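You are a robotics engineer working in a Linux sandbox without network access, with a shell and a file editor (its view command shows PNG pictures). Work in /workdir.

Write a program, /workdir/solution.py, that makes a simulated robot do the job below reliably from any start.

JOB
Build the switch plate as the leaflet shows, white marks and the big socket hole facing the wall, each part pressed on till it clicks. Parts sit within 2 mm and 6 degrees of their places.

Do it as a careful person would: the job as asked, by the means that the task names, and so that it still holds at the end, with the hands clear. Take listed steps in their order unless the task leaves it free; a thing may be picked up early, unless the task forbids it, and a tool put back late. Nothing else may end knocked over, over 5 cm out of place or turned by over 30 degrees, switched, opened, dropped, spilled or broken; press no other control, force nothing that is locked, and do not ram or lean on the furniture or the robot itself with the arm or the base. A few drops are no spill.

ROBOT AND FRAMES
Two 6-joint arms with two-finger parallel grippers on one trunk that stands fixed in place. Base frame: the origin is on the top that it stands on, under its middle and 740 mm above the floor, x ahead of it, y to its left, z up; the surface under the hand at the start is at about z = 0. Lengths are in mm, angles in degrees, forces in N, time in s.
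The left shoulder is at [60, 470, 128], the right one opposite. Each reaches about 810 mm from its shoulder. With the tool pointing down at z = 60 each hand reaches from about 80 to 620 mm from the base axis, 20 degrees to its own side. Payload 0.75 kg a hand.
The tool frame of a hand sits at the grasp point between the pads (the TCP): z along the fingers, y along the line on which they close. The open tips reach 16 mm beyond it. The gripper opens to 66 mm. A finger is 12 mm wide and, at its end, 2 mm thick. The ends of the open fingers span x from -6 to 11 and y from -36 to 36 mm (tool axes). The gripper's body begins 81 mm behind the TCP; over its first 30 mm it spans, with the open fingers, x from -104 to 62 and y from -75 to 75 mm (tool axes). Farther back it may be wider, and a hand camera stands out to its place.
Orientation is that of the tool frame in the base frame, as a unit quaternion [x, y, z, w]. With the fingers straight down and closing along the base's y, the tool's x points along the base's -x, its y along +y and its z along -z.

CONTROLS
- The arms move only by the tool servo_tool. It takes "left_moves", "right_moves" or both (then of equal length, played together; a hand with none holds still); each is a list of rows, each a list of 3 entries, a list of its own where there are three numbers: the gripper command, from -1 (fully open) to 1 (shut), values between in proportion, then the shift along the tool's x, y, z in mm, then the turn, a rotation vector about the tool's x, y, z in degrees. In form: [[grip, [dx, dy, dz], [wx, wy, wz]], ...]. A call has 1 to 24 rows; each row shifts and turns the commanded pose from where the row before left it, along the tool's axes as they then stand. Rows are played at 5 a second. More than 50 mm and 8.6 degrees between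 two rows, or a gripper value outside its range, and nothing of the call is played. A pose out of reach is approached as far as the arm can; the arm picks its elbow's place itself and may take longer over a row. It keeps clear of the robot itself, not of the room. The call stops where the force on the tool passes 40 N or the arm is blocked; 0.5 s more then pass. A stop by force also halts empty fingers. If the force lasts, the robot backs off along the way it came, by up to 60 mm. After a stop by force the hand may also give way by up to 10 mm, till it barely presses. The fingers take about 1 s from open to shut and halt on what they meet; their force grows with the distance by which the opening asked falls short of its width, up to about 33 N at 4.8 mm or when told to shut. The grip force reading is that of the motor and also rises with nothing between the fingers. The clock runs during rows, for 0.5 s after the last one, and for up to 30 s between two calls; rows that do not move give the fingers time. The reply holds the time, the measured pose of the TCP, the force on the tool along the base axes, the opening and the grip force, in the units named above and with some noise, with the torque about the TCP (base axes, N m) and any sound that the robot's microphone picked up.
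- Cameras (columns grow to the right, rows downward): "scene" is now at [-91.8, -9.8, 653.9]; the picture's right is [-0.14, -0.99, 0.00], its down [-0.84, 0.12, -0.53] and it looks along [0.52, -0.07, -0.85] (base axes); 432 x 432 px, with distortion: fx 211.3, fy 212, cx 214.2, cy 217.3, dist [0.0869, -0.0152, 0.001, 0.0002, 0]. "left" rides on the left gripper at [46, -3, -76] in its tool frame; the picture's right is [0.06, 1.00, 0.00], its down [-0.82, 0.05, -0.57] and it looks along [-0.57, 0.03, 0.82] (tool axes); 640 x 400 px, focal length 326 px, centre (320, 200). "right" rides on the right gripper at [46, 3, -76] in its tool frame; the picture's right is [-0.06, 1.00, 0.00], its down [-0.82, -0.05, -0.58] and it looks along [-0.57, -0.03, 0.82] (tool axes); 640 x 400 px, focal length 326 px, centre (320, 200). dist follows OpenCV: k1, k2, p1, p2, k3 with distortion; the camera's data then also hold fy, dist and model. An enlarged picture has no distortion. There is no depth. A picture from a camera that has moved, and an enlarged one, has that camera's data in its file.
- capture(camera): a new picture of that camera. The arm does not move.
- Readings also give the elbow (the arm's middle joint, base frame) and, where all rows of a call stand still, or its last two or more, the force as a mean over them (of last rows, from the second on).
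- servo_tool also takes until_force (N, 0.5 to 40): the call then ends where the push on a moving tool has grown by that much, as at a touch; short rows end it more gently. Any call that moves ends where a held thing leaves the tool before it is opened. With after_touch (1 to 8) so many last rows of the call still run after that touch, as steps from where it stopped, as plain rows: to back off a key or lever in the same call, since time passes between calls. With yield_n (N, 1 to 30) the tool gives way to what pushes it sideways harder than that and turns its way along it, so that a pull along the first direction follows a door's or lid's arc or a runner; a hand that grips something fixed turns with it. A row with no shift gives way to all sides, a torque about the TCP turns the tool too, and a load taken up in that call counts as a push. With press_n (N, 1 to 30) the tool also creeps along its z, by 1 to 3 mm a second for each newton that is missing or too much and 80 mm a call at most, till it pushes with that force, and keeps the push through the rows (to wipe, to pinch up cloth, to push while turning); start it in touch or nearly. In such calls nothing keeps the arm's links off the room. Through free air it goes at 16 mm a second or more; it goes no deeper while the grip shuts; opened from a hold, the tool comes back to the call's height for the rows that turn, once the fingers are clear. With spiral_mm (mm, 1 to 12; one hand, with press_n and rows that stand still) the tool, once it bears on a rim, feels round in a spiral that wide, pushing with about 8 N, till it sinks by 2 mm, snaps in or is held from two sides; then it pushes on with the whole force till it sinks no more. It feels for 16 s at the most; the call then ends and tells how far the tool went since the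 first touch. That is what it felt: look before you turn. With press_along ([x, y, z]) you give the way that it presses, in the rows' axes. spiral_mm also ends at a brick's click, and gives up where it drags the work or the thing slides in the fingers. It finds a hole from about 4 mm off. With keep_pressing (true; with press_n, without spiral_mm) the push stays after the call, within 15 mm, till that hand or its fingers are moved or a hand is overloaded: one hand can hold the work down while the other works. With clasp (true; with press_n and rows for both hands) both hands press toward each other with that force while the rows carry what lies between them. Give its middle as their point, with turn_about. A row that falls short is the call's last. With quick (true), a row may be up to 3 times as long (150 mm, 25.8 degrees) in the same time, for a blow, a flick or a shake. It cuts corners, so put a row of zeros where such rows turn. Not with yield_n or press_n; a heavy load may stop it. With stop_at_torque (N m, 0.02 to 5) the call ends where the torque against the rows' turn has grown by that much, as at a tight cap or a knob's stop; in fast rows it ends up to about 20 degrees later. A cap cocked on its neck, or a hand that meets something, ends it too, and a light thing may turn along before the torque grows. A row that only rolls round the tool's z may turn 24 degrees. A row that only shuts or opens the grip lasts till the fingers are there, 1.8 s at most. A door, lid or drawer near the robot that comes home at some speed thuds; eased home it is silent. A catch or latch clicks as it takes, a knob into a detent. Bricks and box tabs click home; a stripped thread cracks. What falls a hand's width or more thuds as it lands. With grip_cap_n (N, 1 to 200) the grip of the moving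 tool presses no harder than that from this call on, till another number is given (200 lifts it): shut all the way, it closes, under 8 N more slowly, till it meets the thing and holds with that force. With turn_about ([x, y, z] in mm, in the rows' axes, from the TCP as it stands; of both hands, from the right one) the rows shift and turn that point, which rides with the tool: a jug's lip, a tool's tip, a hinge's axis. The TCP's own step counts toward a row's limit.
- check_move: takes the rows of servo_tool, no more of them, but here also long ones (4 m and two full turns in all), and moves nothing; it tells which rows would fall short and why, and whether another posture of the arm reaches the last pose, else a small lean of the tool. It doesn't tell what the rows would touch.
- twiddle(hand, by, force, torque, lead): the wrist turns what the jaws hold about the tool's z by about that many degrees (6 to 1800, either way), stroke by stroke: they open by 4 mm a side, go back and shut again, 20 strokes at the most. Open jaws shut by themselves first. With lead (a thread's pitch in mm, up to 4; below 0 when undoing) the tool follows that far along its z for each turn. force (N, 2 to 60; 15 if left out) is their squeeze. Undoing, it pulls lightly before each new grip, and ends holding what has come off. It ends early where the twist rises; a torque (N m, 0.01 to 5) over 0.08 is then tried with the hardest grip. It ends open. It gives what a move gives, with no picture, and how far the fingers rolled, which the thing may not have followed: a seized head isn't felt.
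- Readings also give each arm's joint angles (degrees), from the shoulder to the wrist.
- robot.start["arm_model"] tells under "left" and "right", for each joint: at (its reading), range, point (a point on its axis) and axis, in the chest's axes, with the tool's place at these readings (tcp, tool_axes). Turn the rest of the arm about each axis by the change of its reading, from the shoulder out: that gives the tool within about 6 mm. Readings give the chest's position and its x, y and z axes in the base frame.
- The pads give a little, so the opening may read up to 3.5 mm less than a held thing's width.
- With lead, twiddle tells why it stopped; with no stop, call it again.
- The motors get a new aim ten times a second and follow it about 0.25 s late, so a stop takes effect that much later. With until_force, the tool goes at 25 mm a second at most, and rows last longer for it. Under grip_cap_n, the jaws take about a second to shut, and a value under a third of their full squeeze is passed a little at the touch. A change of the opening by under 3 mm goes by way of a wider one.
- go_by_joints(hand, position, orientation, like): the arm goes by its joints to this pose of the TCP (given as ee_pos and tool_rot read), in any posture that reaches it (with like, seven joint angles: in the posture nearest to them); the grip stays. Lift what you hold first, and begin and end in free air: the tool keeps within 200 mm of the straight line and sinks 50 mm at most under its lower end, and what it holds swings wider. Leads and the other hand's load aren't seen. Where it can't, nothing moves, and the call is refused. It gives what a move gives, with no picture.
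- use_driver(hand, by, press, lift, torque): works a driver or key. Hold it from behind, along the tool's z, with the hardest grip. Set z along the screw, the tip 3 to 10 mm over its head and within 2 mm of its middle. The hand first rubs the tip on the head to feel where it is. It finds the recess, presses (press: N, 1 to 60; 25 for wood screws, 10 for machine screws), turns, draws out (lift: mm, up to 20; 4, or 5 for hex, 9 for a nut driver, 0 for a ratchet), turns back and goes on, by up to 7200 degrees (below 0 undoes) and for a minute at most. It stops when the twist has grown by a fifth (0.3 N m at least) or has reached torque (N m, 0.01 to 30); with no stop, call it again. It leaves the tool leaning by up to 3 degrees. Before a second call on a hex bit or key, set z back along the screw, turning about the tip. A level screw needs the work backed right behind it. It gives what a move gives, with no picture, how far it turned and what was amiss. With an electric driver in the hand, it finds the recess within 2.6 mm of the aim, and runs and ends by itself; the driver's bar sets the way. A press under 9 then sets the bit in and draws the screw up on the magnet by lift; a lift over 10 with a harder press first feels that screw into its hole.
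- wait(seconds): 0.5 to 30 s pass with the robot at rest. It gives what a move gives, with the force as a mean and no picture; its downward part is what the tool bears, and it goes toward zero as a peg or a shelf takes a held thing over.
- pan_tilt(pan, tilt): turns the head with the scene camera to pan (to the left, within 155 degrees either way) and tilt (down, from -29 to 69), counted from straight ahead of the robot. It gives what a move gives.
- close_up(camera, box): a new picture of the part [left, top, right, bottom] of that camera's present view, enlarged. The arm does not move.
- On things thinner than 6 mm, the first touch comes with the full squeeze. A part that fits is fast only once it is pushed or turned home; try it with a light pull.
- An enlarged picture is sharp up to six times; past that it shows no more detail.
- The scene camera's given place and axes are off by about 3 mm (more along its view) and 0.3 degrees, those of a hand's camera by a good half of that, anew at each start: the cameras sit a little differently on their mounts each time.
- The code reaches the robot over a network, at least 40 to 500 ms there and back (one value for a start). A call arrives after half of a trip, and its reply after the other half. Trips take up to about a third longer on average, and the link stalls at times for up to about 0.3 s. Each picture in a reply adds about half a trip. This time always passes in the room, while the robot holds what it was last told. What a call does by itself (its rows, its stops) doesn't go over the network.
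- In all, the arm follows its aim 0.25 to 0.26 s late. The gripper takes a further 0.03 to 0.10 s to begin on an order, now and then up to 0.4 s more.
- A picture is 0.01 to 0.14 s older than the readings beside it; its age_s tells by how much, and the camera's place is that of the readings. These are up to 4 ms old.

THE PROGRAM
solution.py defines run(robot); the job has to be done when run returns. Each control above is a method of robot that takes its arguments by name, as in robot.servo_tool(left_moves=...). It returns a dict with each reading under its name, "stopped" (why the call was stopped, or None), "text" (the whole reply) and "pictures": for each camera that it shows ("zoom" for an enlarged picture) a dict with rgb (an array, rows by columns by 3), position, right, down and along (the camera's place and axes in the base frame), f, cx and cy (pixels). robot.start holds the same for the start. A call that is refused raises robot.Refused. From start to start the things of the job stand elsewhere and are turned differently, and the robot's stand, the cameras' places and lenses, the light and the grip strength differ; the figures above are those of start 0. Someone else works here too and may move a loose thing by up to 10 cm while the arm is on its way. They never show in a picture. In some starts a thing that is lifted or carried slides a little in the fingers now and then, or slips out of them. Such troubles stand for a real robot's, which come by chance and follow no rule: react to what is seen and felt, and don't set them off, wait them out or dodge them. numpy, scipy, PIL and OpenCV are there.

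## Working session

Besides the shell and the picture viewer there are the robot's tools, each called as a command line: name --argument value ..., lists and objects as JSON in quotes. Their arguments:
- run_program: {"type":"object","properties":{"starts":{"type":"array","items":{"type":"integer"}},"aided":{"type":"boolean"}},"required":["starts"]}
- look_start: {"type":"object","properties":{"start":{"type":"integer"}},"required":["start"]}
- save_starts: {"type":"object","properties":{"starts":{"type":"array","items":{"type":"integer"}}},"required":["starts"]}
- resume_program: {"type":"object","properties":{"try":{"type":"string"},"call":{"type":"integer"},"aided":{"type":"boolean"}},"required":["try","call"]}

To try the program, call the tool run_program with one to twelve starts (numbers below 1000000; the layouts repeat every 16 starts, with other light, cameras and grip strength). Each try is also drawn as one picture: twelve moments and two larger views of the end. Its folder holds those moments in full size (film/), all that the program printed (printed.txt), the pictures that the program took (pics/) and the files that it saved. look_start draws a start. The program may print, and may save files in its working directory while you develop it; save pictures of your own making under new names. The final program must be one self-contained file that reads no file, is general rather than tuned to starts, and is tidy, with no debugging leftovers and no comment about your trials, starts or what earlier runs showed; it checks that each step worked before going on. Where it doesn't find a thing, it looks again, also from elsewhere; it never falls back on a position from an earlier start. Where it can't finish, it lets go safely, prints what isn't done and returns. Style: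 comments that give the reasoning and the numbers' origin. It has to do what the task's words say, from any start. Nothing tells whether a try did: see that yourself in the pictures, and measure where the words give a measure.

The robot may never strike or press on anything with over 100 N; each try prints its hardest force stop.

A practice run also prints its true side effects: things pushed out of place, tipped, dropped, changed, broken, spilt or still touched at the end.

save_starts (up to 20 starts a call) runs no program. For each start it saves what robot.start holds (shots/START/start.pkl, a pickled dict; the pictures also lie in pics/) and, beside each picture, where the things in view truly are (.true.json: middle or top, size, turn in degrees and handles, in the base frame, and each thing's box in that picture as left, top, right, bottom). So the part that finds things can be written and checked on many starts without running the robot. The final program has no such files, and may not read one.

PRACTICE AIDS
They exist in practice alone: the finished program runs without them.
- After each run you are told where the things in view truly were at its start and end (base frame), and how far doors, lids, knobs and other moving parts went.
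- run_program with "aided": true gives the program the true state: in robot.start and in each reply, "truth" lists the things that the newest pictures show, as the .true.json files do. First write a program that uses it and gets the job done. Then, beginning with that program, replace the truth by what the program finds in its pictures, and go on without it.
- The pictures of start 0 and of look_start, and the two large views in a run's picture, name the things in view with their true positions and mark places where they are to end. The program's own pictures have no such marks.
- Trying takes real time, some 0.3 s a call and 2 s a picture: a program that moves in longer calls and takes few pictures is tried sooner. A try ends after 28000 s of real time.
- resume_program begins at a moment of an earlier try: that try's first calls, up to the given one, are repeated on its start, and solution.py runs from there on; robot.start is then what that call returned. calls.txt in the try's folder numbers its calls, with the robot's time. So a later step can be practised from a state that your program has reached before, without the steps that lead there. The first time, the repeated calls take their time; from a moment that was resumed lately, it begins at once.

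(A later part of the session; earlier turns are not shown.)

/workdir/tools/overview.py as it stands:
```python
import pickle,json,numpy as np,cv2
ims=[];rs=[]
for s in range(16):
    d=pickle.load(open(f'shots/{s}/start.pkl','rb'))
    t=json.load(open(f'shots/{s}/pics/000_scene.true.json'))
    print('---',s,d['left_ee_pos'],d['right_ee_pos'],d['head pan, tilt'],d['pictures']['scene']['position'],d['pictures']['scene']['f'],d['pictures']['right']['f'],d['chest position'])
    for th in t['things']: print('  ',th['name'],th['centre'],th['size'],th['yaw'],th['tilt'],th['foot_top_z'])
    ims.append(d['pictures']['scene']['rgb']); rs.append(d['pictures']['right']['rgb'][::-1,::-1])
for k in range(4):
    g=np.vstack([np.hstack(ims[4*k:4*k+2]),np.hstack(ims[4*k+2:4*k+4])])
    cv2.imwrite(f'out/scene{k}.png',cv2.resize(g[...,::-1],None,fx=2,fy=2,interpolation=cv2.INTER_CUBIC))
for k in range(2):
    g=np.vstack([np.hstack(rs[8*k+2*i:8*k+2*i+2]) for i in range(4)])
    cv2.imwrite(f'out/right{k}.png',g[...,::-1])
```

View /workdir/out/scene0.png

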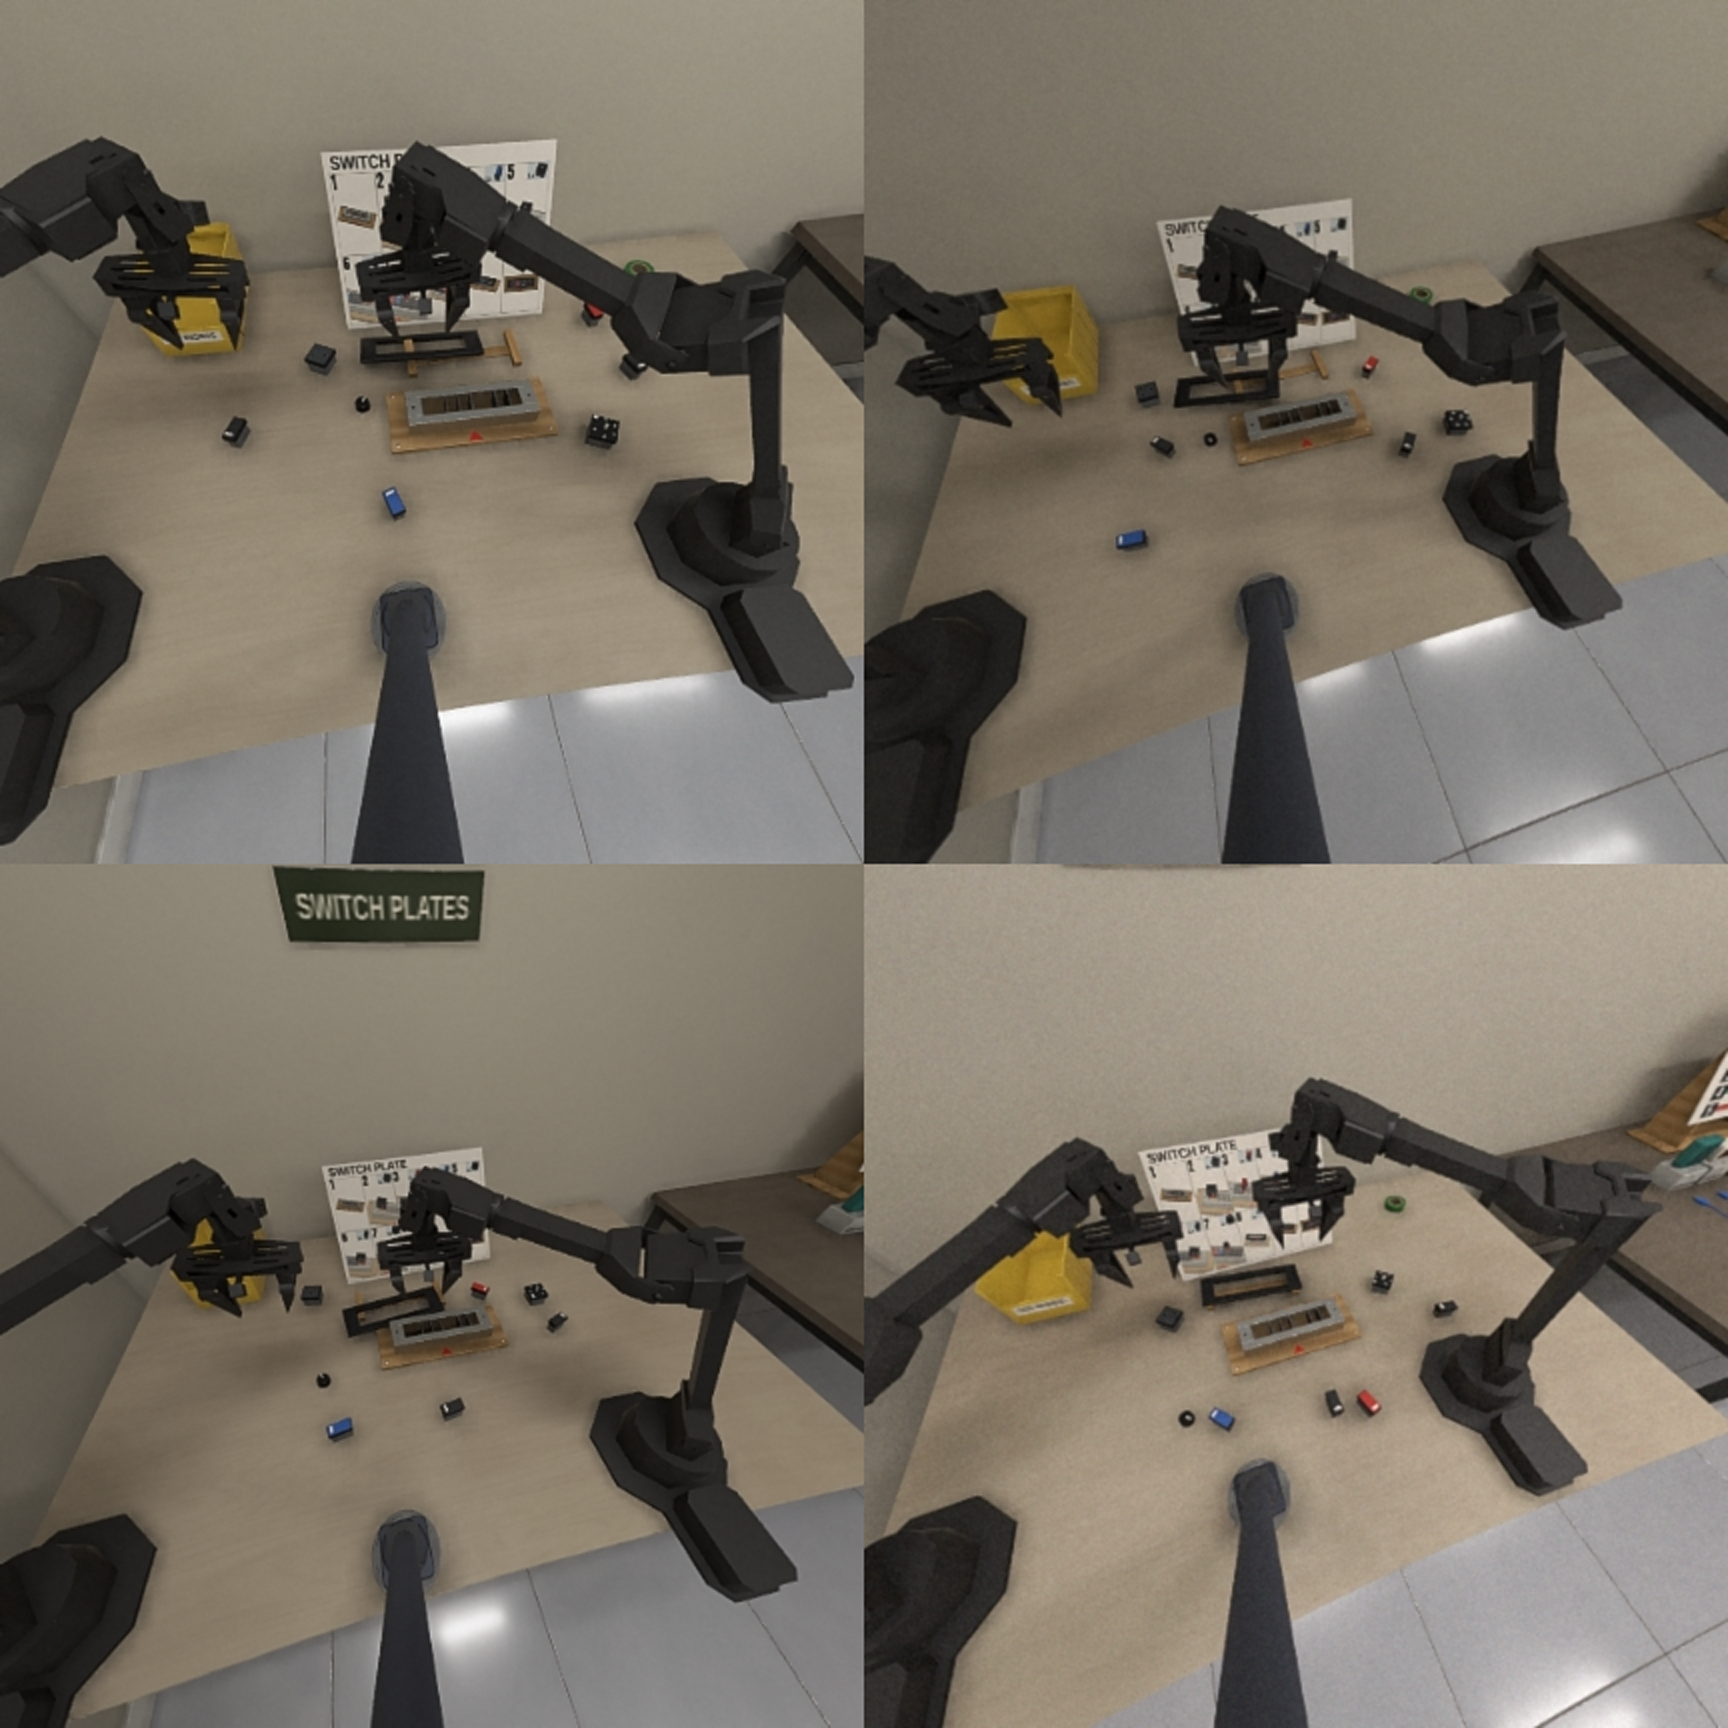

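View /workdir/out/right0.png

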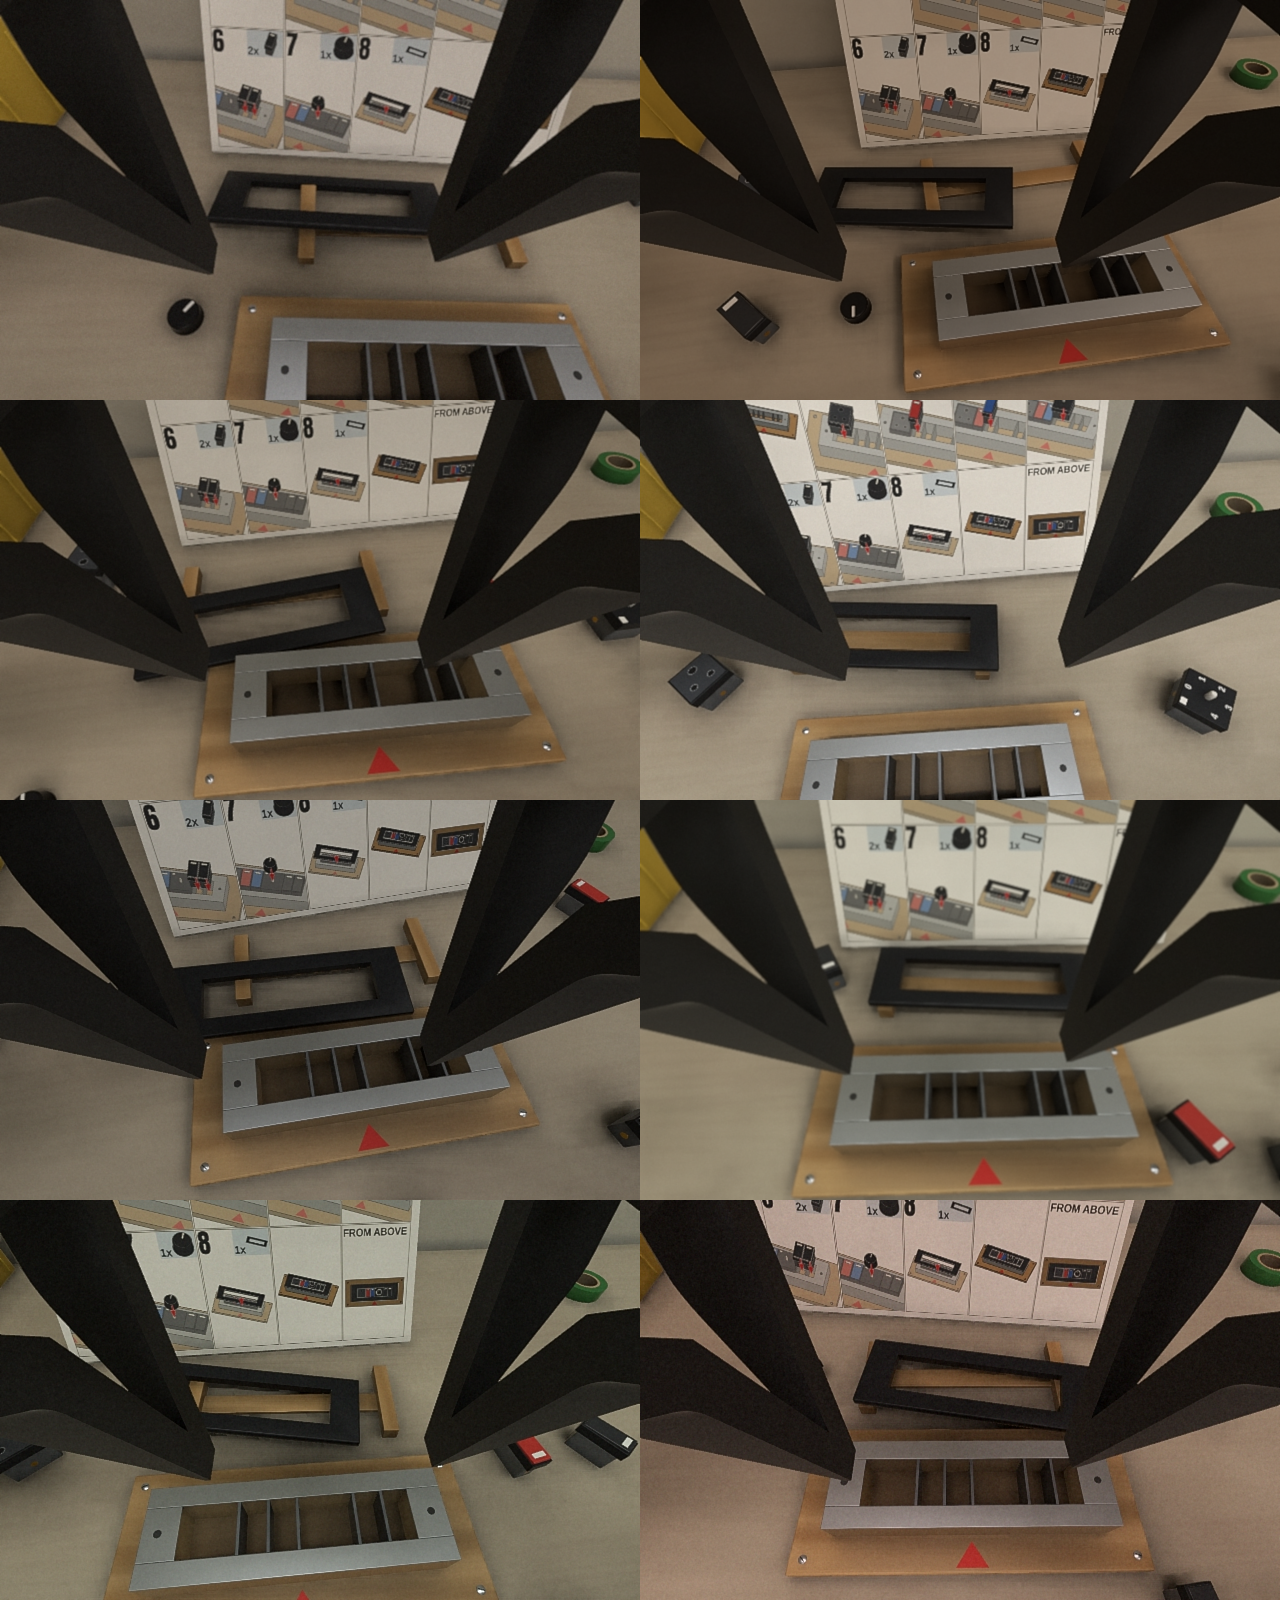

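```bash
cd /workdir && cat > solution.py <<'E'
import numpy as np, pickle, cv2
from scipy.spatial.transform import Rotation as R
def run(robot):
    s=robot.start
    print(s.get('truth'))
    r=robot.go_by_joints(hand='right',position=[330,-470,280],orientation=[0,1,0,0]); print(r['text'])
    r=robot.go_by_joints(hand='left',position=[330,470,280],orientation=[0,1,0,0]); print(r['text'])
    print(r.keys())
    r=robot.pan_tilt(pan=-10,tilt=40); print(r['text'], r['pictures'].keys())
    r=robot.capture(camera='scene'); print(r['text']); print(r.get('truth'))
    p=r['pictures']['scene']
    def proj(X):
        d=np.array(X)-p['position']; return np.array([p['cx']+p['f']*d@p['right']/(d@p['along']),p['cy']+p['f']*d@p['down']/(d@p['along'])])
    T=r['truth']; T=T['things'] if isinstance(T,dict) else T
    for t in T:
        if 'leaflet' in t['name']:
            b=t['box']; cx=(b[0]+b[2])/2; cy=(b[1]+b[3])/2
            for bb in (b,[b[0],b[1],cx+5,cy+5],[cx-5,b[1],b[2],cy+5],[b[0],cy-5,cx+5,b[3]],[cx-5,cy-5,b[2],b[3]]):
                z=robot.close_up(camera='scene',box=[int(v) for v in bb]); print(z['text'],{k:(v if k!='rgb' else v.shape) for k,v in z['pictures']['zoom'].items()})
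    c=proj([400,-120,20])
    z=robot.close_up(camera='scene',box=[int(c[0]-50),int(c[1]-50),int(c[0]+50),int(c[1]+50)])
    r=robot.servo_tool(right_moves=[[-1,[0,0,10],[0,0,0]]]); print(r['text'],r['pictures'].keys())
    z=robot.close_up(camera='right',box=[160,0,480,200]); print({k:(v if k!='rgb' else v.shape) for k,v in z['pictures']['zoom'].items()})
    print([a for a in dir(robot) if not a.startswith('_')])
E
```

```text
(no output)
```

run_program --starts '[0]' --aided true

```text
start 0: the program ran to its end; ended at 8 s after 7 calls; force stops 0; side effects: none; picture: runs/003_start0/film.png
truly, at the start (base frame, mm): socket module middle [497.0, 118.0, 18.0], turned 152.0 degrees; red switch module middle [548.0, -449.0, 19.0], turned -82.0 degrees; blue switch module middle [174.0, 5.0, 19.0], turned -71.0 degrees; fan regulator module middle [261.0, -369.0, 23.0], turned -115.0 degrees; black switch module middle [345.0, 262.0, 19.0], turned 69.0 degrees; black switch module middle [398.0, -478.0, 19.0], turned 107.0 degrees; fan knob middle [387.0, 46.0, 8.0], turned -125.0 degrees; cover plate middle [511.0, -81.0, 15.0], turned -92.0 degrees; cover rest middle [488.0, -162.0, 8.0], turned -90.0 degrees; switch plate leaflet middle [682.0, -147.0, 133.0], turned -91.0 degrees; parts bin middle [670.0, 350.0, 63.0], turned -90.0 degrees
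truly, at the end (base frame, mm): socket module middle [497.0, 118.0, 18.0], turned 152.0 degrees; red switch module middle [548.0, -449.0, 19.0], turned -82.0 degrees; blue switch module middle [174.0, 5.0, 19.0], turned -71.0 degrees; fan regulator module middle [261.0, -369.0, 23.0], turned -115.0 degrees; black switch module middle [345.0, 262.0, 19.0], turned 69.0 degrees; black switch module middle [398.0, -478.0, 19.0], turned 107.0 degrees; fan knob middle [387.0, 46.0, 8.0], turned -125.0 degrees; cover plate middle [511.0, -81.0, 15.0], turned -92.0 degrees; parts bin middle [670.0, 350.0, 63.0], turned -90.0 degrees; cover rest middle [488.0, -162.0, 8.0], turned -90.0 degrees; insulating tape middle [670.0, -600.0, 10.0], turned -90.0 degrees
: 'red switch module', 'centre': [548.0, -449.0, 19.0], 'size': [22.0, 44.0, 37.0], 'yaw': -82.0, 'tilt': 0, 'foot_top_z': [0.0, 37.0]}, {'name': 'blue switch module', 'centre': [174.0, 5.0, 19.0], 'size': [22.0, 44.0, 37.0], 'yaw': -71.0, 'tilt': 0, 'foot_top_z': [0.0, 37.0]}, {'name': 'fan regulator module', 'centre': [261.0, -369.0, 23.0], 'size': [44.0, 44.0, 46.0], 'yaw': -115.0, 'tilt': 0, 'foot_top_z': [0.0, 46.0]}, {'name': 'black switch module', 'centre': [345.0, 262.0, 19.0], 'size': [22.0, 44.0, 37.0], 'yaw': 69.0, 'tilt': 0, 'foot_top_z': [0.0, 37.0]}, {'name': 'black switch module', 'centre': [398.0, -478.0, 19.0], 'size': [22.0, 44.0, 37.0], 'yaw': 107.0, 'tilt': 0, 'foot_top_z': [0.0, 37.0]}, {'name': 'fan knob', 'centre': [387.0, 46.0, 8.0], 'size': [28.0, 27.0, 16.0], 'yaw': -125.0, 'tilt': 0, 'foot_top_z': [0.0, 16.0]}, {'name': 'cover plate', 'centre': [511.0, -81.0, 15.0], 'size': [245.0, 84.0, 9.0], 'yaw': -92.0, 'tilt': 14, 'foot_top_z': [0.0, 29.0]}, {'name': 'parts bin', 'centre': [670.0, 350.0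, 63.0], 'size': [150.0, 235.0, 125.0], 'yaw': -90.0, 'tilt': 0, 'foot_top_z': [0.0, 125.0], 'handles': [[555.0, 350.0, 65.0]]}, {'name': 'cover rest', 'centre': [488.0, -162.0, 8.0], 'size': [226.0, 90.0, 16.0], 'yaw': -90.0, 'tilt': 0, 'foot_top_z': [0.0, 16.0]}, {'name': 'insulating tape', 'centre': [670.0, -600.0, 10.0], 'size': [62.0, 62.0, 19.0], 'yaw': -90.0, 'tilt': 0, 'foot_top_z': [0.0, 19.0]}]
time: 7.2
left_ee_pos: [334.2, 469.7, 273.2]
left_tool_rot: [-0.001, 1.0, 0.001, -0.012]
left_wrist_force: [6.9, -0.7, 2.9]
left_moment: [0.02, -0.19, 0.03]
left_width: 66.0
left_finger_force: 0.0
left_joint angles: [0.1, -14.7, 0.0, 97.1, -0.1, 99.0, 0.2]
left_elbow: [42.0, 470.2, 433.0]
right_ee_pos: [332.9, -469.4, 263.4]
right_tool_rot: [0.001, 1.0, 0.0, -0.014]
right_wrist_force: [9.6, 1.3, 5.5]
right_moment: [0.05, 0.27, 0.03]
right_width: 66.0
right_finger_force: 0.1
right_joint angles: [0.1, -15.0, 0.0, 99.3, 0.0, 97.3, 0.1]
right_elbow: [40.0, -470.0, 433.0]
right joints allow a turn about the tool's z of: [170.0, -170.0]
chest position: [0.0, -0.0, 128.1]
chest axes: [[1.0, 0.0, 0.0], [0.0, 1.0, 0.0], [0.0, 0.0, 1.0]]
head pan, tilt: [-10.1, 40.1] dict_keys([])
{'position': array([ 287.6, -466.8,  340.8]), 'right': array([ 0.0602,  0.9981, -0.0011]), 'down': array([ 0.8322, -0.0496,  0.5523]), 'along': array([ 0.5512, -0.0342, -0.8337]), 'f': 652.7, 'cx': 320.0, 'cy': 400.0, 'age_s': 0.043, 'rgb': (400, 640, 3)}
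['Refused', 'start']
```

```bash
cd /workdir && ls runs/003_start0 runs/003_start0/*/; cat runs/003_start0/calls.txt; grep -v "^\[{" runs/003_start0/printed.txt | cut -c1-400 | head -70
```

```text
runs/003_start0:
calls.txt
film
film.png
pics
printed.txt
solution.py

runs/003_start0/film/:
00_0s.png
01_0s.png
02_5s.png
03_5s.png
04_5s.png
05_5s.png
06_6s.png
07_6s.png
08_6s.png
09_6s.png
10_8s.png
11_8s.png

runs/003_start0/pics/:
000_left.json
000_left.png
000_right.json
000_right.png
000_scene.json
000_scene.png
005_scene.json
005_scene.png
006_zoom.json
006_zoom.png
008_zoom.json
008_zoom.png
1 1.9 s go_by_joints
2 3.9 s go_by_joints
3 5.3 s pan_tilt
4 5.6 s capture
5 6.0 s close_up
6 7.2 s servo_tool
7 7.5 s close_up
time: 1.9
left_ee_pos: [356.6, 219.0, 228.4]
left_tool_rot: [0.0, 1.0, 0.004, -0.004]
left_wrist_force: [-0.3, 0.8, -1.0]
left_moment: [0.01, 0.04, -0.02]
left_width: 66.0
left_finger_force: 0.0
left_joint angles: [40.2, 6.1, 0.0, 82.4, 0.0, 92.3, 40.2]
left_elbow: [129.0, 411.0, 420.0]
right_ee_pos: [333.7, -468.9, 273.3]
right_tool_rot: [0.0, 1.0, 0.001, -0.012]
right_wrist_force: [9.4, 1.1, 6.8]
right_moment: [0.01, 0.26, -0.02]
right_width: 66.0
right_finger_force: 0.0
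right_joint angles: [0.2, -14.7, 0.0, 97.1, 0.1, 99.0, 0.2]
right_elbow: [41.1, -469.9, 433.1]
chest position: [0.0, -0.0, 128.1]
chest axes: [[1.0, -0.0001, 0.0], [0.0001, 1.0, 0.0], [0.0, 0.0, 1.0]]
head pan, tilt: [-8.1, 58.0]
time: 3.9
left_ee_pos: [335.2, 468.9, 273.6]
left_tool_rot: [-0.001, 1.0, 0.001, -0.01]
left_wrist_force: [8.7, -1.3, 4.3]
left_moment: [0.01, -0.21, 0.03]
left_width: 66.0
left_finger_force: 0.0
left_joint angles: [0.3, -14.6, 0.0, 96.9, -0.1, 98.9, 0.3]
left_elbow: [42.0, 470.2, 433.0]
right_ee_pos: [333.2, -469.4, 273.1]
right_tool_rot: [0.001, 1.0, 0.0, -0.012]
right_wrist_force: [7.1, -0.1, 3.4]
right_moment: [0.06, 0.01, -0.02]
right_width: 66.0
right_finger_force: 0.0
right_joint angles: [0.1, -14.8, 0.0, 97.3, 0.0, 99.0, 0.1]
right_elbow: [41.1, -469.9, 433.1]
chest position: [0.0, -0.0, 128.1]
chest axes: [[1.0, 0.0001, 0.0], [-0.0001, 1.0, 0.0], [0.0, 0.0, 1.0]]
head pan, tilt: [-8.1, 58.0]
dict_keys(['stopped', 'text', 'time', 'left_ee_pos', 'left_tool_rot', 'left_wrist_force', 'left_moment', 'left_width', 'left_finger_force', 'left_joint angles', 'left_elbow', 'right_ee_pos', 'right_tool_rot', 'right_wrist_force', 'right_moment', 'right_width', 'right_finger_force', 'right_joint angles', 'right_elbow', 'chest position', 'chest axes', 'head pan, tilt', 'truth', 'pictures'])
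time: 5.3
left_ee_pos: [334.5, 469.7, 273.3]
left_tool_rot: [-0.001, 1.0, 0.001, -0.011]
left_wrist_force: [8.4, -0.7, 3.7]
left_moment: [0.04, -0.22, 0.02]
left_width: 66.0
left_finger_force: 0.1
left_joint angles: [0.2, -14.6, 0.0, 97.0, -0.1, 99.0, 0.2]
left_elbow: [42.0, 470.2, 433.0]
right_ee_pos: [333.3, -469.5, 273.0]
right_tool_rot: [0.001, 1.0, 0.0, -0.012]
right_wrist_force: [5.8, 0.2, 2.8]
right_moment: [0.07, 0.05, -0.02]
right_width: 66.0
right_finger_force: 0.1
right_joint angles: [0.1, -14.9, 0.0, 97.3, 0.0, 99.0, 0.1]
right_elbow: [41.1, -469.9, 433.1]
chest position: [0.0, -0.0, 128.1]
chest axes: [[1.0, 0.0, 0.0], [0.0, 1.0, 0.0], [0.0, 0.0, 1.0]]
head pan, tilt: [-10.1, 40.1] dict_keys([])
taken
time: 7.2
left_ee_pos: [334.2, 469.7, 273.2]
left_tool_rot: [-0.001, 1.0, 0.001, -0.012]
left_wrist_force: [6.9, -0.7, 2.9]
left_moment: [0.02, -0.19, 0.03]
left_width: 66.0
left_finger_force: 0.0
left_joint angles: [0.1, -14.7, 0.0, 97.1, -0.1, 99.0, 0.2]
```

```bash
cd /workdir && python3 -c "
import cv2,numpy as np
a=cv2.imread('runs/003_start0/pics/005_scene.png');b=cv2.imread('runs/003_start0/pics/006_zoom.png');print(a.shape,b.shape)
c=cv2.imread('runs/003_start0/film/11_8s.png');print(c.shape)
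c=cv2.resize(c,None,fx=432/c.shape[0],fy=432/c.shape[0])
cv2.imwrite('out/a.png',np.hstack([a,b,c]))"; cat runs/003_start0/pics/006_zoom.json
```

```text
(432, 432, 3) (432, 432, 3)
(400, 640, 3)
{"position": [-76.4, -14.9, 678.2], "right": [-0.1747, -0.9846, 0.0], "down": [-0.634, 0.1125, -0.7651], "along": [0.7534, -0.1336, -0.6439], "f": 917.1, "cx": 195.3, "cy": 5.0, "age_s": 0.04}
```

View /workdir/out/a.png

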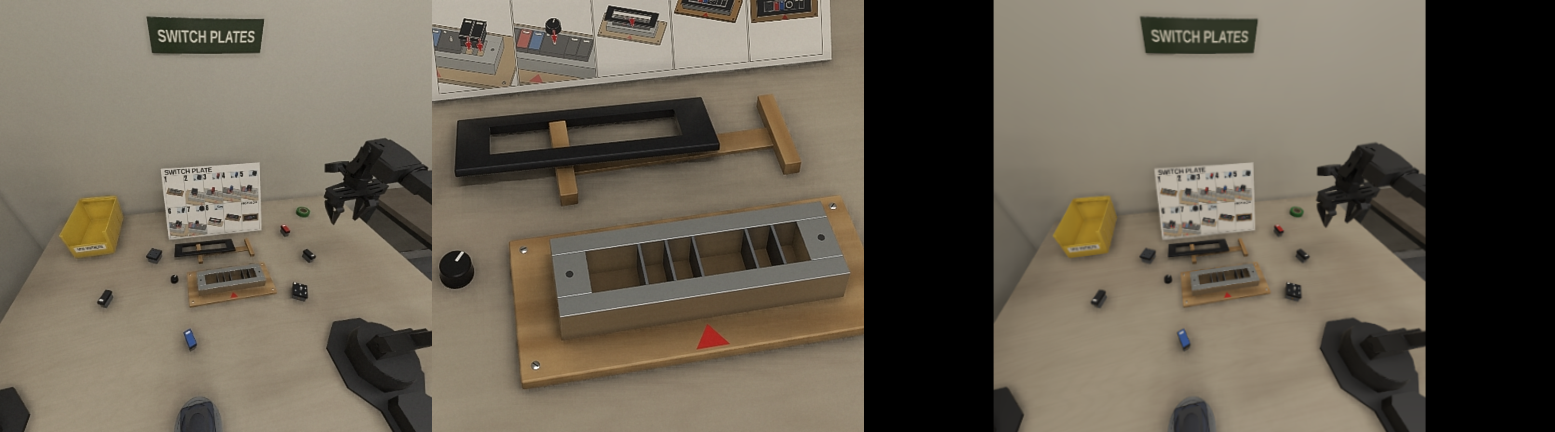

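View /workdir/runs/003_start0/film.png

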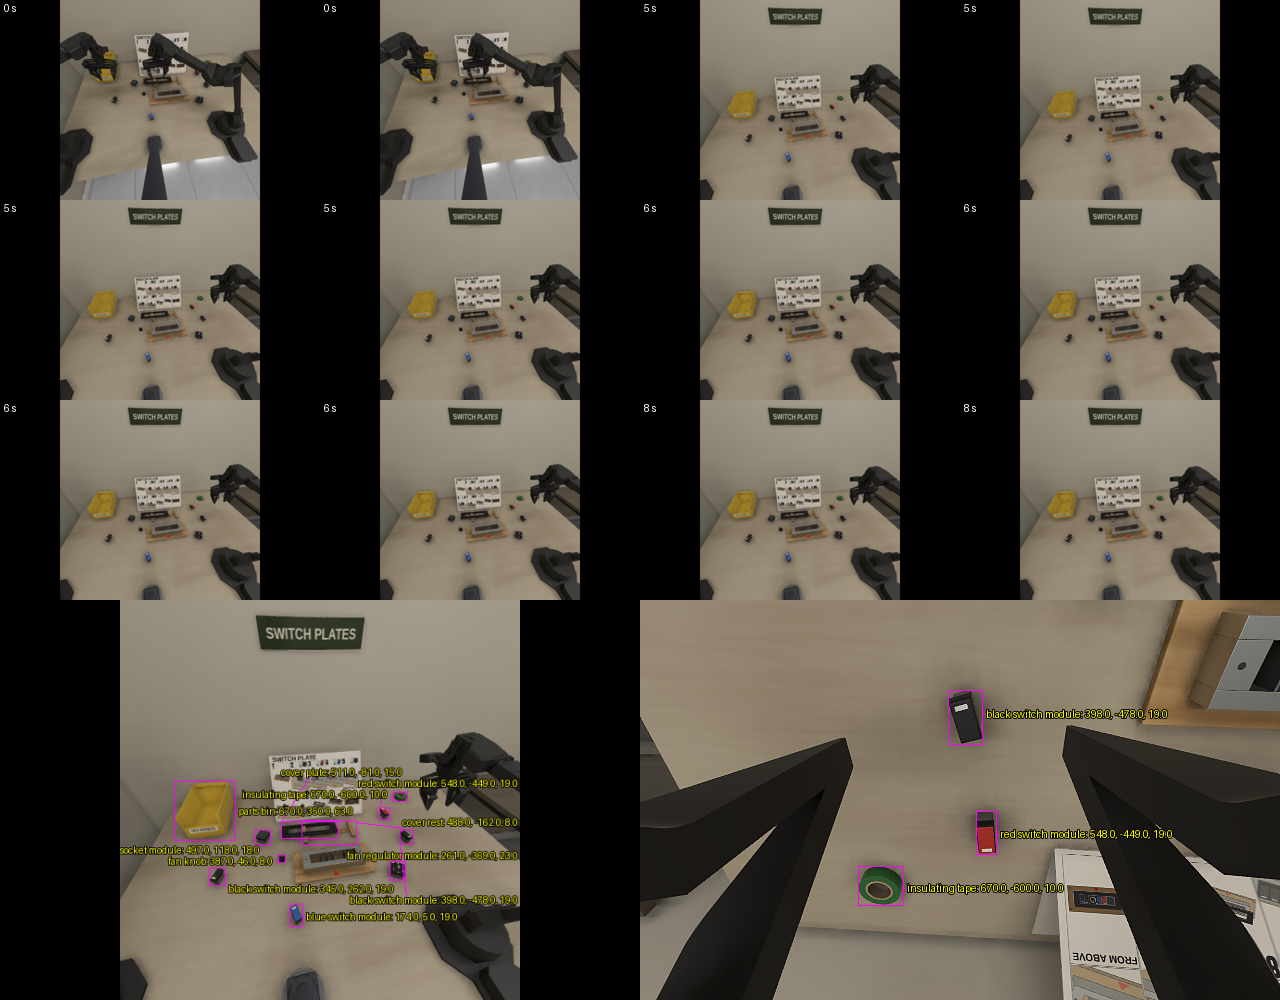

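```bash
cd /workdir && cat > solution.py <<'E'
import numpy as np, pickle, cv2
from scipy.spatial.transform import Rotation as R
def proj(p,X):
    d=np.array(X)-p['position']; return np.array([p['cx']+p['f']*d@p['right']/(d@p['along']),p['cy']+p['f']*d@p['down']/(d@p['along'])])
def run(robot):
    D=R.from_quat([0,1,0,0])
    r=robot.go_by_joints(hand='left',position=[330,470,280],orientation=[0,1,0,0])
    q=(R.from_euler('y',-55,degrees=True)*D).as_quat()
    r=robot.go_by_joints(hand='right',position=[450,-150,280],orientation=list(q))
    r=robot.capture(camera='right'); p=r['pictures']['right']
    for X in ([700,-60,190],[700,-240,190],[640,-60,65],[640,-240,65]):
        c=proj(p,X); print(c)
        b=[c[0]-120,c[1]-75,c[0]+120,c[1]+75]
        if b[1]<0: b[3]-=b[1]; b[1]=0
        robot.close_up(camera='right',box=[int(v) for v in b])
    for X in ([635,-310,60],[635,-230,60],[635,-150,60],[635,-70,60]):
        c=proj(p,X); print(c)
        b=[c[0]-56,c[1]-35,c[0]+56,c[1]+35]
        if b[1]<0: b[3]-=b[1]; b[1]=0
        robot.close_up(camera='right',box=[int(v) for v in b])
E
```

```text
(no output)
```

run_program --starts '[0]' --aided true

```text
start 0: the program ran to its end; ended at 8 s after 11 calls; force stops 0; side effects: none; picture: runs/004_start0/film.png
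truly, at the start (base frame, mm): socket module middle [497.0, 118.0, 18.0], turned 152.0 degrees; red switch module middle [548.0, -449.0, 19.0], turned -82.0 degrees; blue switch module middle [174.0, 5.0, 19.0], turned -71.0 degrees; fan regulator module middle [261.0, -369.0, 23.0], turned -115.0 degrees; black switch module middle [345.0, 262.0, 19.0], turned 69.0 degrees; black switch module middle [398.0, -478.0, 19.0], turned 107.0 degrees; fan knob middle [387.0, 46.0, 8.0], turned -125.0 degrees; cover plate middle [511.0, -81.0, 15.0], turned -92.0 degrees; cover rest middle [488.0, -162.0, 8.0], turned -90.0 degrees; switch plate leaflet middle [682.0, -147.0, 133.0], turned -91.0 degrees; parts bin middle [670.0, 350.0, 63.0], turned -90.0 degrees
truly, at the end (base frame, mm): socket module middle [497.0, 118.0, 18.0], turned 152.0 degrees; red switch module middle [548.0, -449.0, 19.0], turned -82.0 degrees; blue switch module middle [174.0, 5.0, 19.0], turned -71.0 degrees; fan regulator module middle [261.0, -369.0, 23.0], turned -115.0 degrees; black switch module middle [345.0, 262.0, 19.0], turned 69.0 degrees; black switch module middle [398.0, -478.0, 19.0], turned 107.0 degrees; fan knob middle [387.0, 46.0, 8.0], turned -125.0 degrees; cover plate middle [511.0, -81.0, 15.0], turned -92.0 degrees; cover rest middle [488.0, -162.0, 8.0], turned -90.0 degrees; switch plate leaflet middle [682.0, -147.0, 133.0], turned -91.0 degrees; parts bin middle [670.0, 350.0, 63.0], turned -90.0 degrees
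[413.83004344 132.35681237]
[240.13590244 136.18562843]
[428.00369862 -30.01545908]
[219.67978895 -21.04242077]
[138.30889413 -27.30989624]
[229.09436447 -31.33987526]
[322.12991027 -35.46973542]
[417.50023175 -39.70323658]
```

```bash
cd /workdir && python3 - <<'E'
s=open('solution.py').read()
s=s.replace("-55","-28").replace("[450,-150,280]","[480,-150,230]").replace("[700,-60,190],[700,-240,190],","")
open('solution.py','w').write(s)
import cv2,numpy as np,glob
f=sorted(glob.glob('runs/004_start0/pics/*zoom.png'))
cv2.imwrite('out/a.png',np.hstack([cv2.imread(x)[::-1,::-1] for x in f[:2]]))
E
```

```text
(no output)
```

run_program --starts '[0]' --aided true

```text
start 0: the program ran to its end; ended at 6 s after 9 calls; force stops 0; side effects: none; picture: runs/005_start0/film.png
truly, at the start (base frame, mm): socket module middle [497.0, 118.0, 18.0], turned 152.0 degrees; red switch module middle [548.0, -449.0, 19.0], turned -82.0 degrees; blue switch module middle [174.0, 5.0, 19.0], turned -71.0 degrees; fan regulator module middle [261.0, -369.0, 23.0], turned -115.0 degrees; black switch module middle [345.0, 262.0, 19.0], turned 69.0 degrees; black switch module middle [398.0, -478.0, 19.0], turned 107.0 degrees; fan knob middle [387.0, 46.0, 8.0], turned -125.0 degrees; cover plate middle [511.0, -81.0, 15.0], turned -92.0 degrees; cover rest middle [488.0, -162.0, 8.0], turned -90.0 degrees; switch plate leaflet middle [682.0, -147.0, 133.0], turned -91.0 degrees; parts bin middle [670.0, 350.0, 63.0], turned -90.0 degrees
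truly, at the end (base frame, mm): socket module middle [497.0, 118.0, 18.0], turned 152.0 degrees; red switch module middle [548.0, -449.0, 19.0], turned -82.0 degrees; blue switch module middle [174.0, 5.0, 19.0], turned -71.0 degrees; fan regulator module middle [261.0, -369.0, 23.0], turned -115.0 degrees; black switch module middle [345.0, 262.0, 19.0], turned 69.0 degrees; black switch module middle [398.0, -478.0, 19.0], turned 107.0 degrees; fan knob middle [387.0, 46.0, 8.0], turned -125.0 degrees; cover plate middle [511.0, -81.0, 15.0], turned -92.0 degrees; cover rest middle [488.0, -162.0, 8.0], turned -90.0 degrees; switch plate leaflet middle [682.0, -147.0, 133.0], turned -91.0 degrees; parts bin middle [670.0, 350.0, 63.0], turned -90.0 degrees
[425.88301424 141.55771207]
[228.60806426 148.14968871]
[153.65181744 142.98507709]
[238.46170908 140.05058836]
[325.52501836 137.03812962]
[414.93276521 133.9445515 ]
```

```bash
cd /workdir && python3 - <<'E'
import cv2,numpy as np,glob
f=sorted(glob.glob('runs/005_start0/pics/*zoom.png'))
a=cv2.imread('out/a.png')
cv2.imwrite('out/a.png',np.vstack([a]+[np.hstack([cv2.imread(x)[::-1,::-1] for x in f[i:i+2]]) for i in (0,2,4)]))
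E
```

```text
(no output)
```

View /workdir/out/a.png

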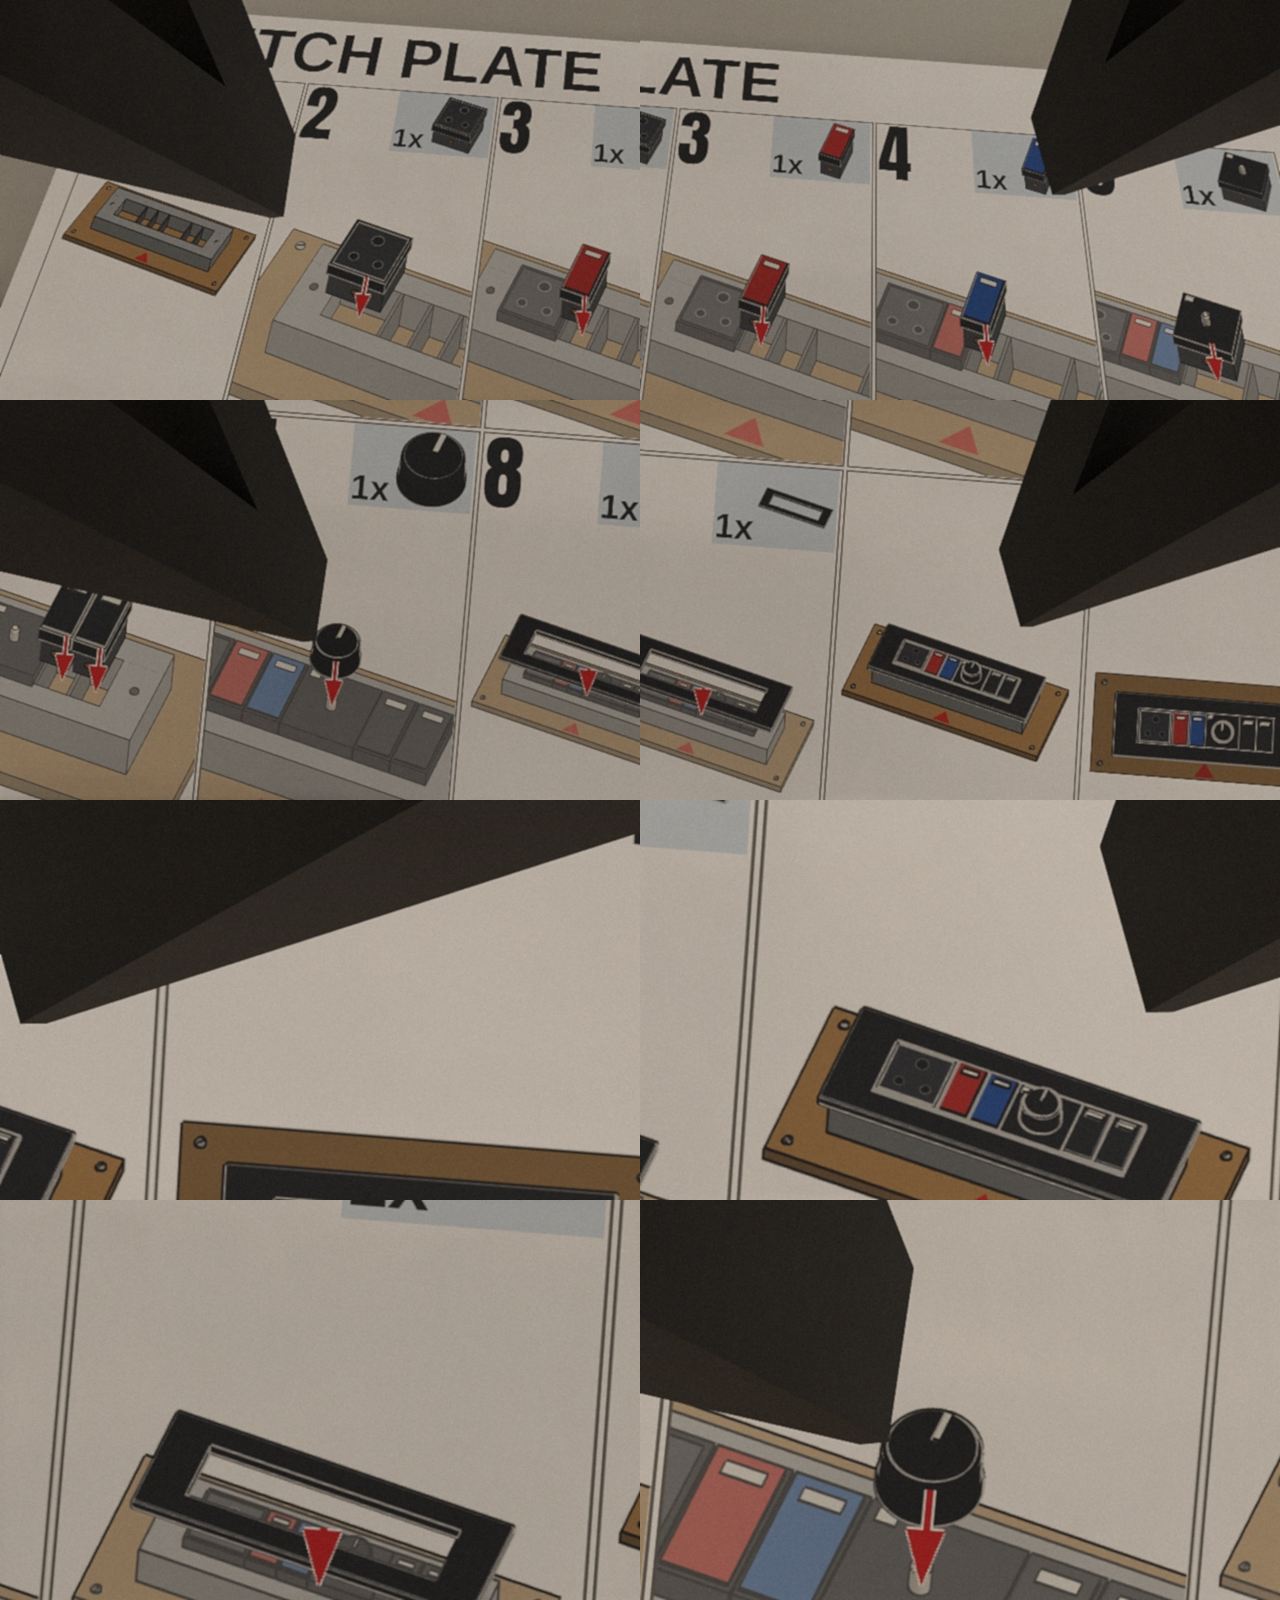

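```bash
cd /workdir
cat > solution.py <<'E'
import numpy as np, pickle, cv2
from scipy.spatial.transform import Rotation as R
def proj(p,X):
    d=np.array(X)-p['position']; return np.array([p['cx']+p['f']*d@p['right']/(d@p['along']),p['cy']+p['f']*d@p['down']/(d@p['along'])])
D=R.from_quat([0,1,0,0])
def ori(yaw,tilt): return R.from_euler('z',yaw,degrees=True)*R.from_euler('y',-tilt,degrees=True)*D
def run(robot):
    log=[]
    T={t['name']+str(i):t for i,t in enumerate(robot.start['truth'])}
    def view(hand,X,yaw,tilt,dist,tag,zoom=None,dark=True):
        o=ori(yaw,tilt); a=np.radians(19)
        pt=np.array([46-dist*np.sin(a),0,-76+dist*np.cos(a)])
        pos=np.array(X)-o.apply(pt)+[0,0,7]
        try: r=robot.go_by_joints(hand=hand,position=list(pos),orientation=list(o.as_quat()))
        except robot.Refused as e: print(tag,'refused',e); return
        r=robot.wait(seconds=1)
        p=robot.capture(camera=hand)['pictures'][hand]; log.append((tag,hand,r,p))
        if zoom:
            c=proj(p,X)
            if dark:
                g=cv2.GaussianBlur(p['rgb'][...,1],(0,0),1.5); m=(g<0.55*np.median(g[:120])).astype(np.uint8)
                n,l,st,ce=cv2.connectedComponentsWithStats(m)
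                k=[i for i in range(1,n) if 200<st[i,4]<15000]
                if k: c=min((ce[i] for i in k),key=lambda e:np.linalg.norm(e-c))
            w,h=640/zoom,400/zoom
            x=int(np.clip(c[0]-w/2,0,640-w)); y=int(np.clip(c[1]-h/2,0,400-h))
            z=robot.close_up(camera=hand,box=[x,y,int(x+w),int(y+h)])['pictures']['zoom']; log.append((tag+'z',hand,r,z))
    def up(hand):
        r=robot.wait(seconds=.5); p=r[hand+'_ee_pos']
        try: robot.go_by_joints(hand=hand,position=[p[0],p[1],200],orientation=r[hand+'_tool_rot'])
        except robot.Refused as e: print(e)
    robot.go_by_joints(hand='right',position=[330,-470,280],orientation=[0,1,0,0])
    view('left',[497,118,18],-28,45,220,'socket',4)
    view('left',[497,118,18],-60,10,200,'socket',4)
    view('left',[387,46,8],-50,40,220,'knob',5)
    view('left',[345,262,18],-21,50,220,'black',4);
    view('left',[345,262,18],-111,50,220,'black',4); 
    view('left',[345,262,18],-111,-19,180,'black',4); up('left')
    robot.go_by_joints(hand='left',position=[330,470,280],orientation=[0,1,0,0])
    robot.pan_tilt(pan=-10,tilt=52)
    r=robot.capture(camera='scene'); p=r['pictures']['scene']; log.append(('scene','scene',None,p))
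    for X,w in (([380,-130,20],54),([380,-70,20],36),([380,-200,20],36),([500,-110,20],45)):
        c=proj(p,X).astype(int)
        z=robot.close_up(camera='scene',box=[int(v) for v in (c[0]-w,c[1]-w,c[0]+w,c[1]+w)])['pictures']['zoom']; log.append(('scenez','scene',None,z))
    view('right',[261,-369,23],65,-19,180,'reg',4)
    view('right',[261,-369,23],65,40,200,'reg',4); up('right')
    view('right',[511,-81,15],30,10,260,'cover',2,False)
    view('right',[511,-150,15],80,35,220,'cover',2,False);up('right')
    F=[365,-140,35]
    for yaw,tilt,dist in ((0,-15,300),(0,15,260),(0,0,170),(90,0,200),(90,25,280),(45,10,280),(180,-10,260),(140,0,260),(-60,-10,260)):
        view('right',F,yaw,tilt,dist,'frame',2,False)
    pickle.dump(log,open('log.pkl','wb'))
E
```

```text
(no output)
```

run_program --starts '[0]' --aided true

```text
start 0: the program ran to its end; ended at 112 s after 90 calls; force stops 0; side effects: none; picture: runs/006_start0/film.png
truly, at the start (base frame, mm): socket module middle [497.0, 118.0, 18.0], turned 152.0 degrees; red switch module middle [548.0, -449.0, 19.0], turned -82.0 degrees; blue switch module middle [174.0, 5.0, 19.0], turned -71.0 degrees; fan regulator module middle [261.0, -369.0, 23.0], turned -115.0 degrees; black switch module middle [345.0, 262.0, 19.0], turned 69.0 degrees; black switch module middle [398.0, -478.0, 19.0], turned 107.0 degrees; fan knob middle [387.0, 46.0, 8.0], turned -125.0 degrees; cover plate middle [511.0, -81.0, 15.0], turned -92.0 degrees; cover rest middle [488.0, -162.0, 8.0], turned -90.0 degrees; switch plate leaflet middle [682.0, -147.0, 133.0], turned -91.0 degrees; parts bin middle [670.0, 350.0, 63.0], turned -90.0 degrees
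truly, at the end (base frame, mm): socket module middle [497.0, 118.0, 18.0], turned 152.0 degrees; red switch module middle [548.0, -449.0, 19.0], turned -82.0 degrees; blue switch module middle [174.0, 5.0, 19.0], turned -71.0 degrees; fan regulator module middle [261.0, -369.0, 23.0], turned -115.0 degrees; black switch module middle [345.0, 262.0, 19.0], turned 69.0 degrees; black switch module middle [398.0, -478.0, 19.0], turned 107.0 degrees; fan knob middle [387.0, 46.0, 8.0], turned -125.0 degrees; cover plate middle [511.0, -81.0, 15.0], turned -92.0 degrees; cover rest middle [488.0, -162.0, 8.0], turned -90.0 degrees; switch plate leaflet middle [682.0, -147.0, 133.0], turned -91.0 degrees; parts bin middle [670.0, 350.0, 63.0], turned -90.0 degrees
```

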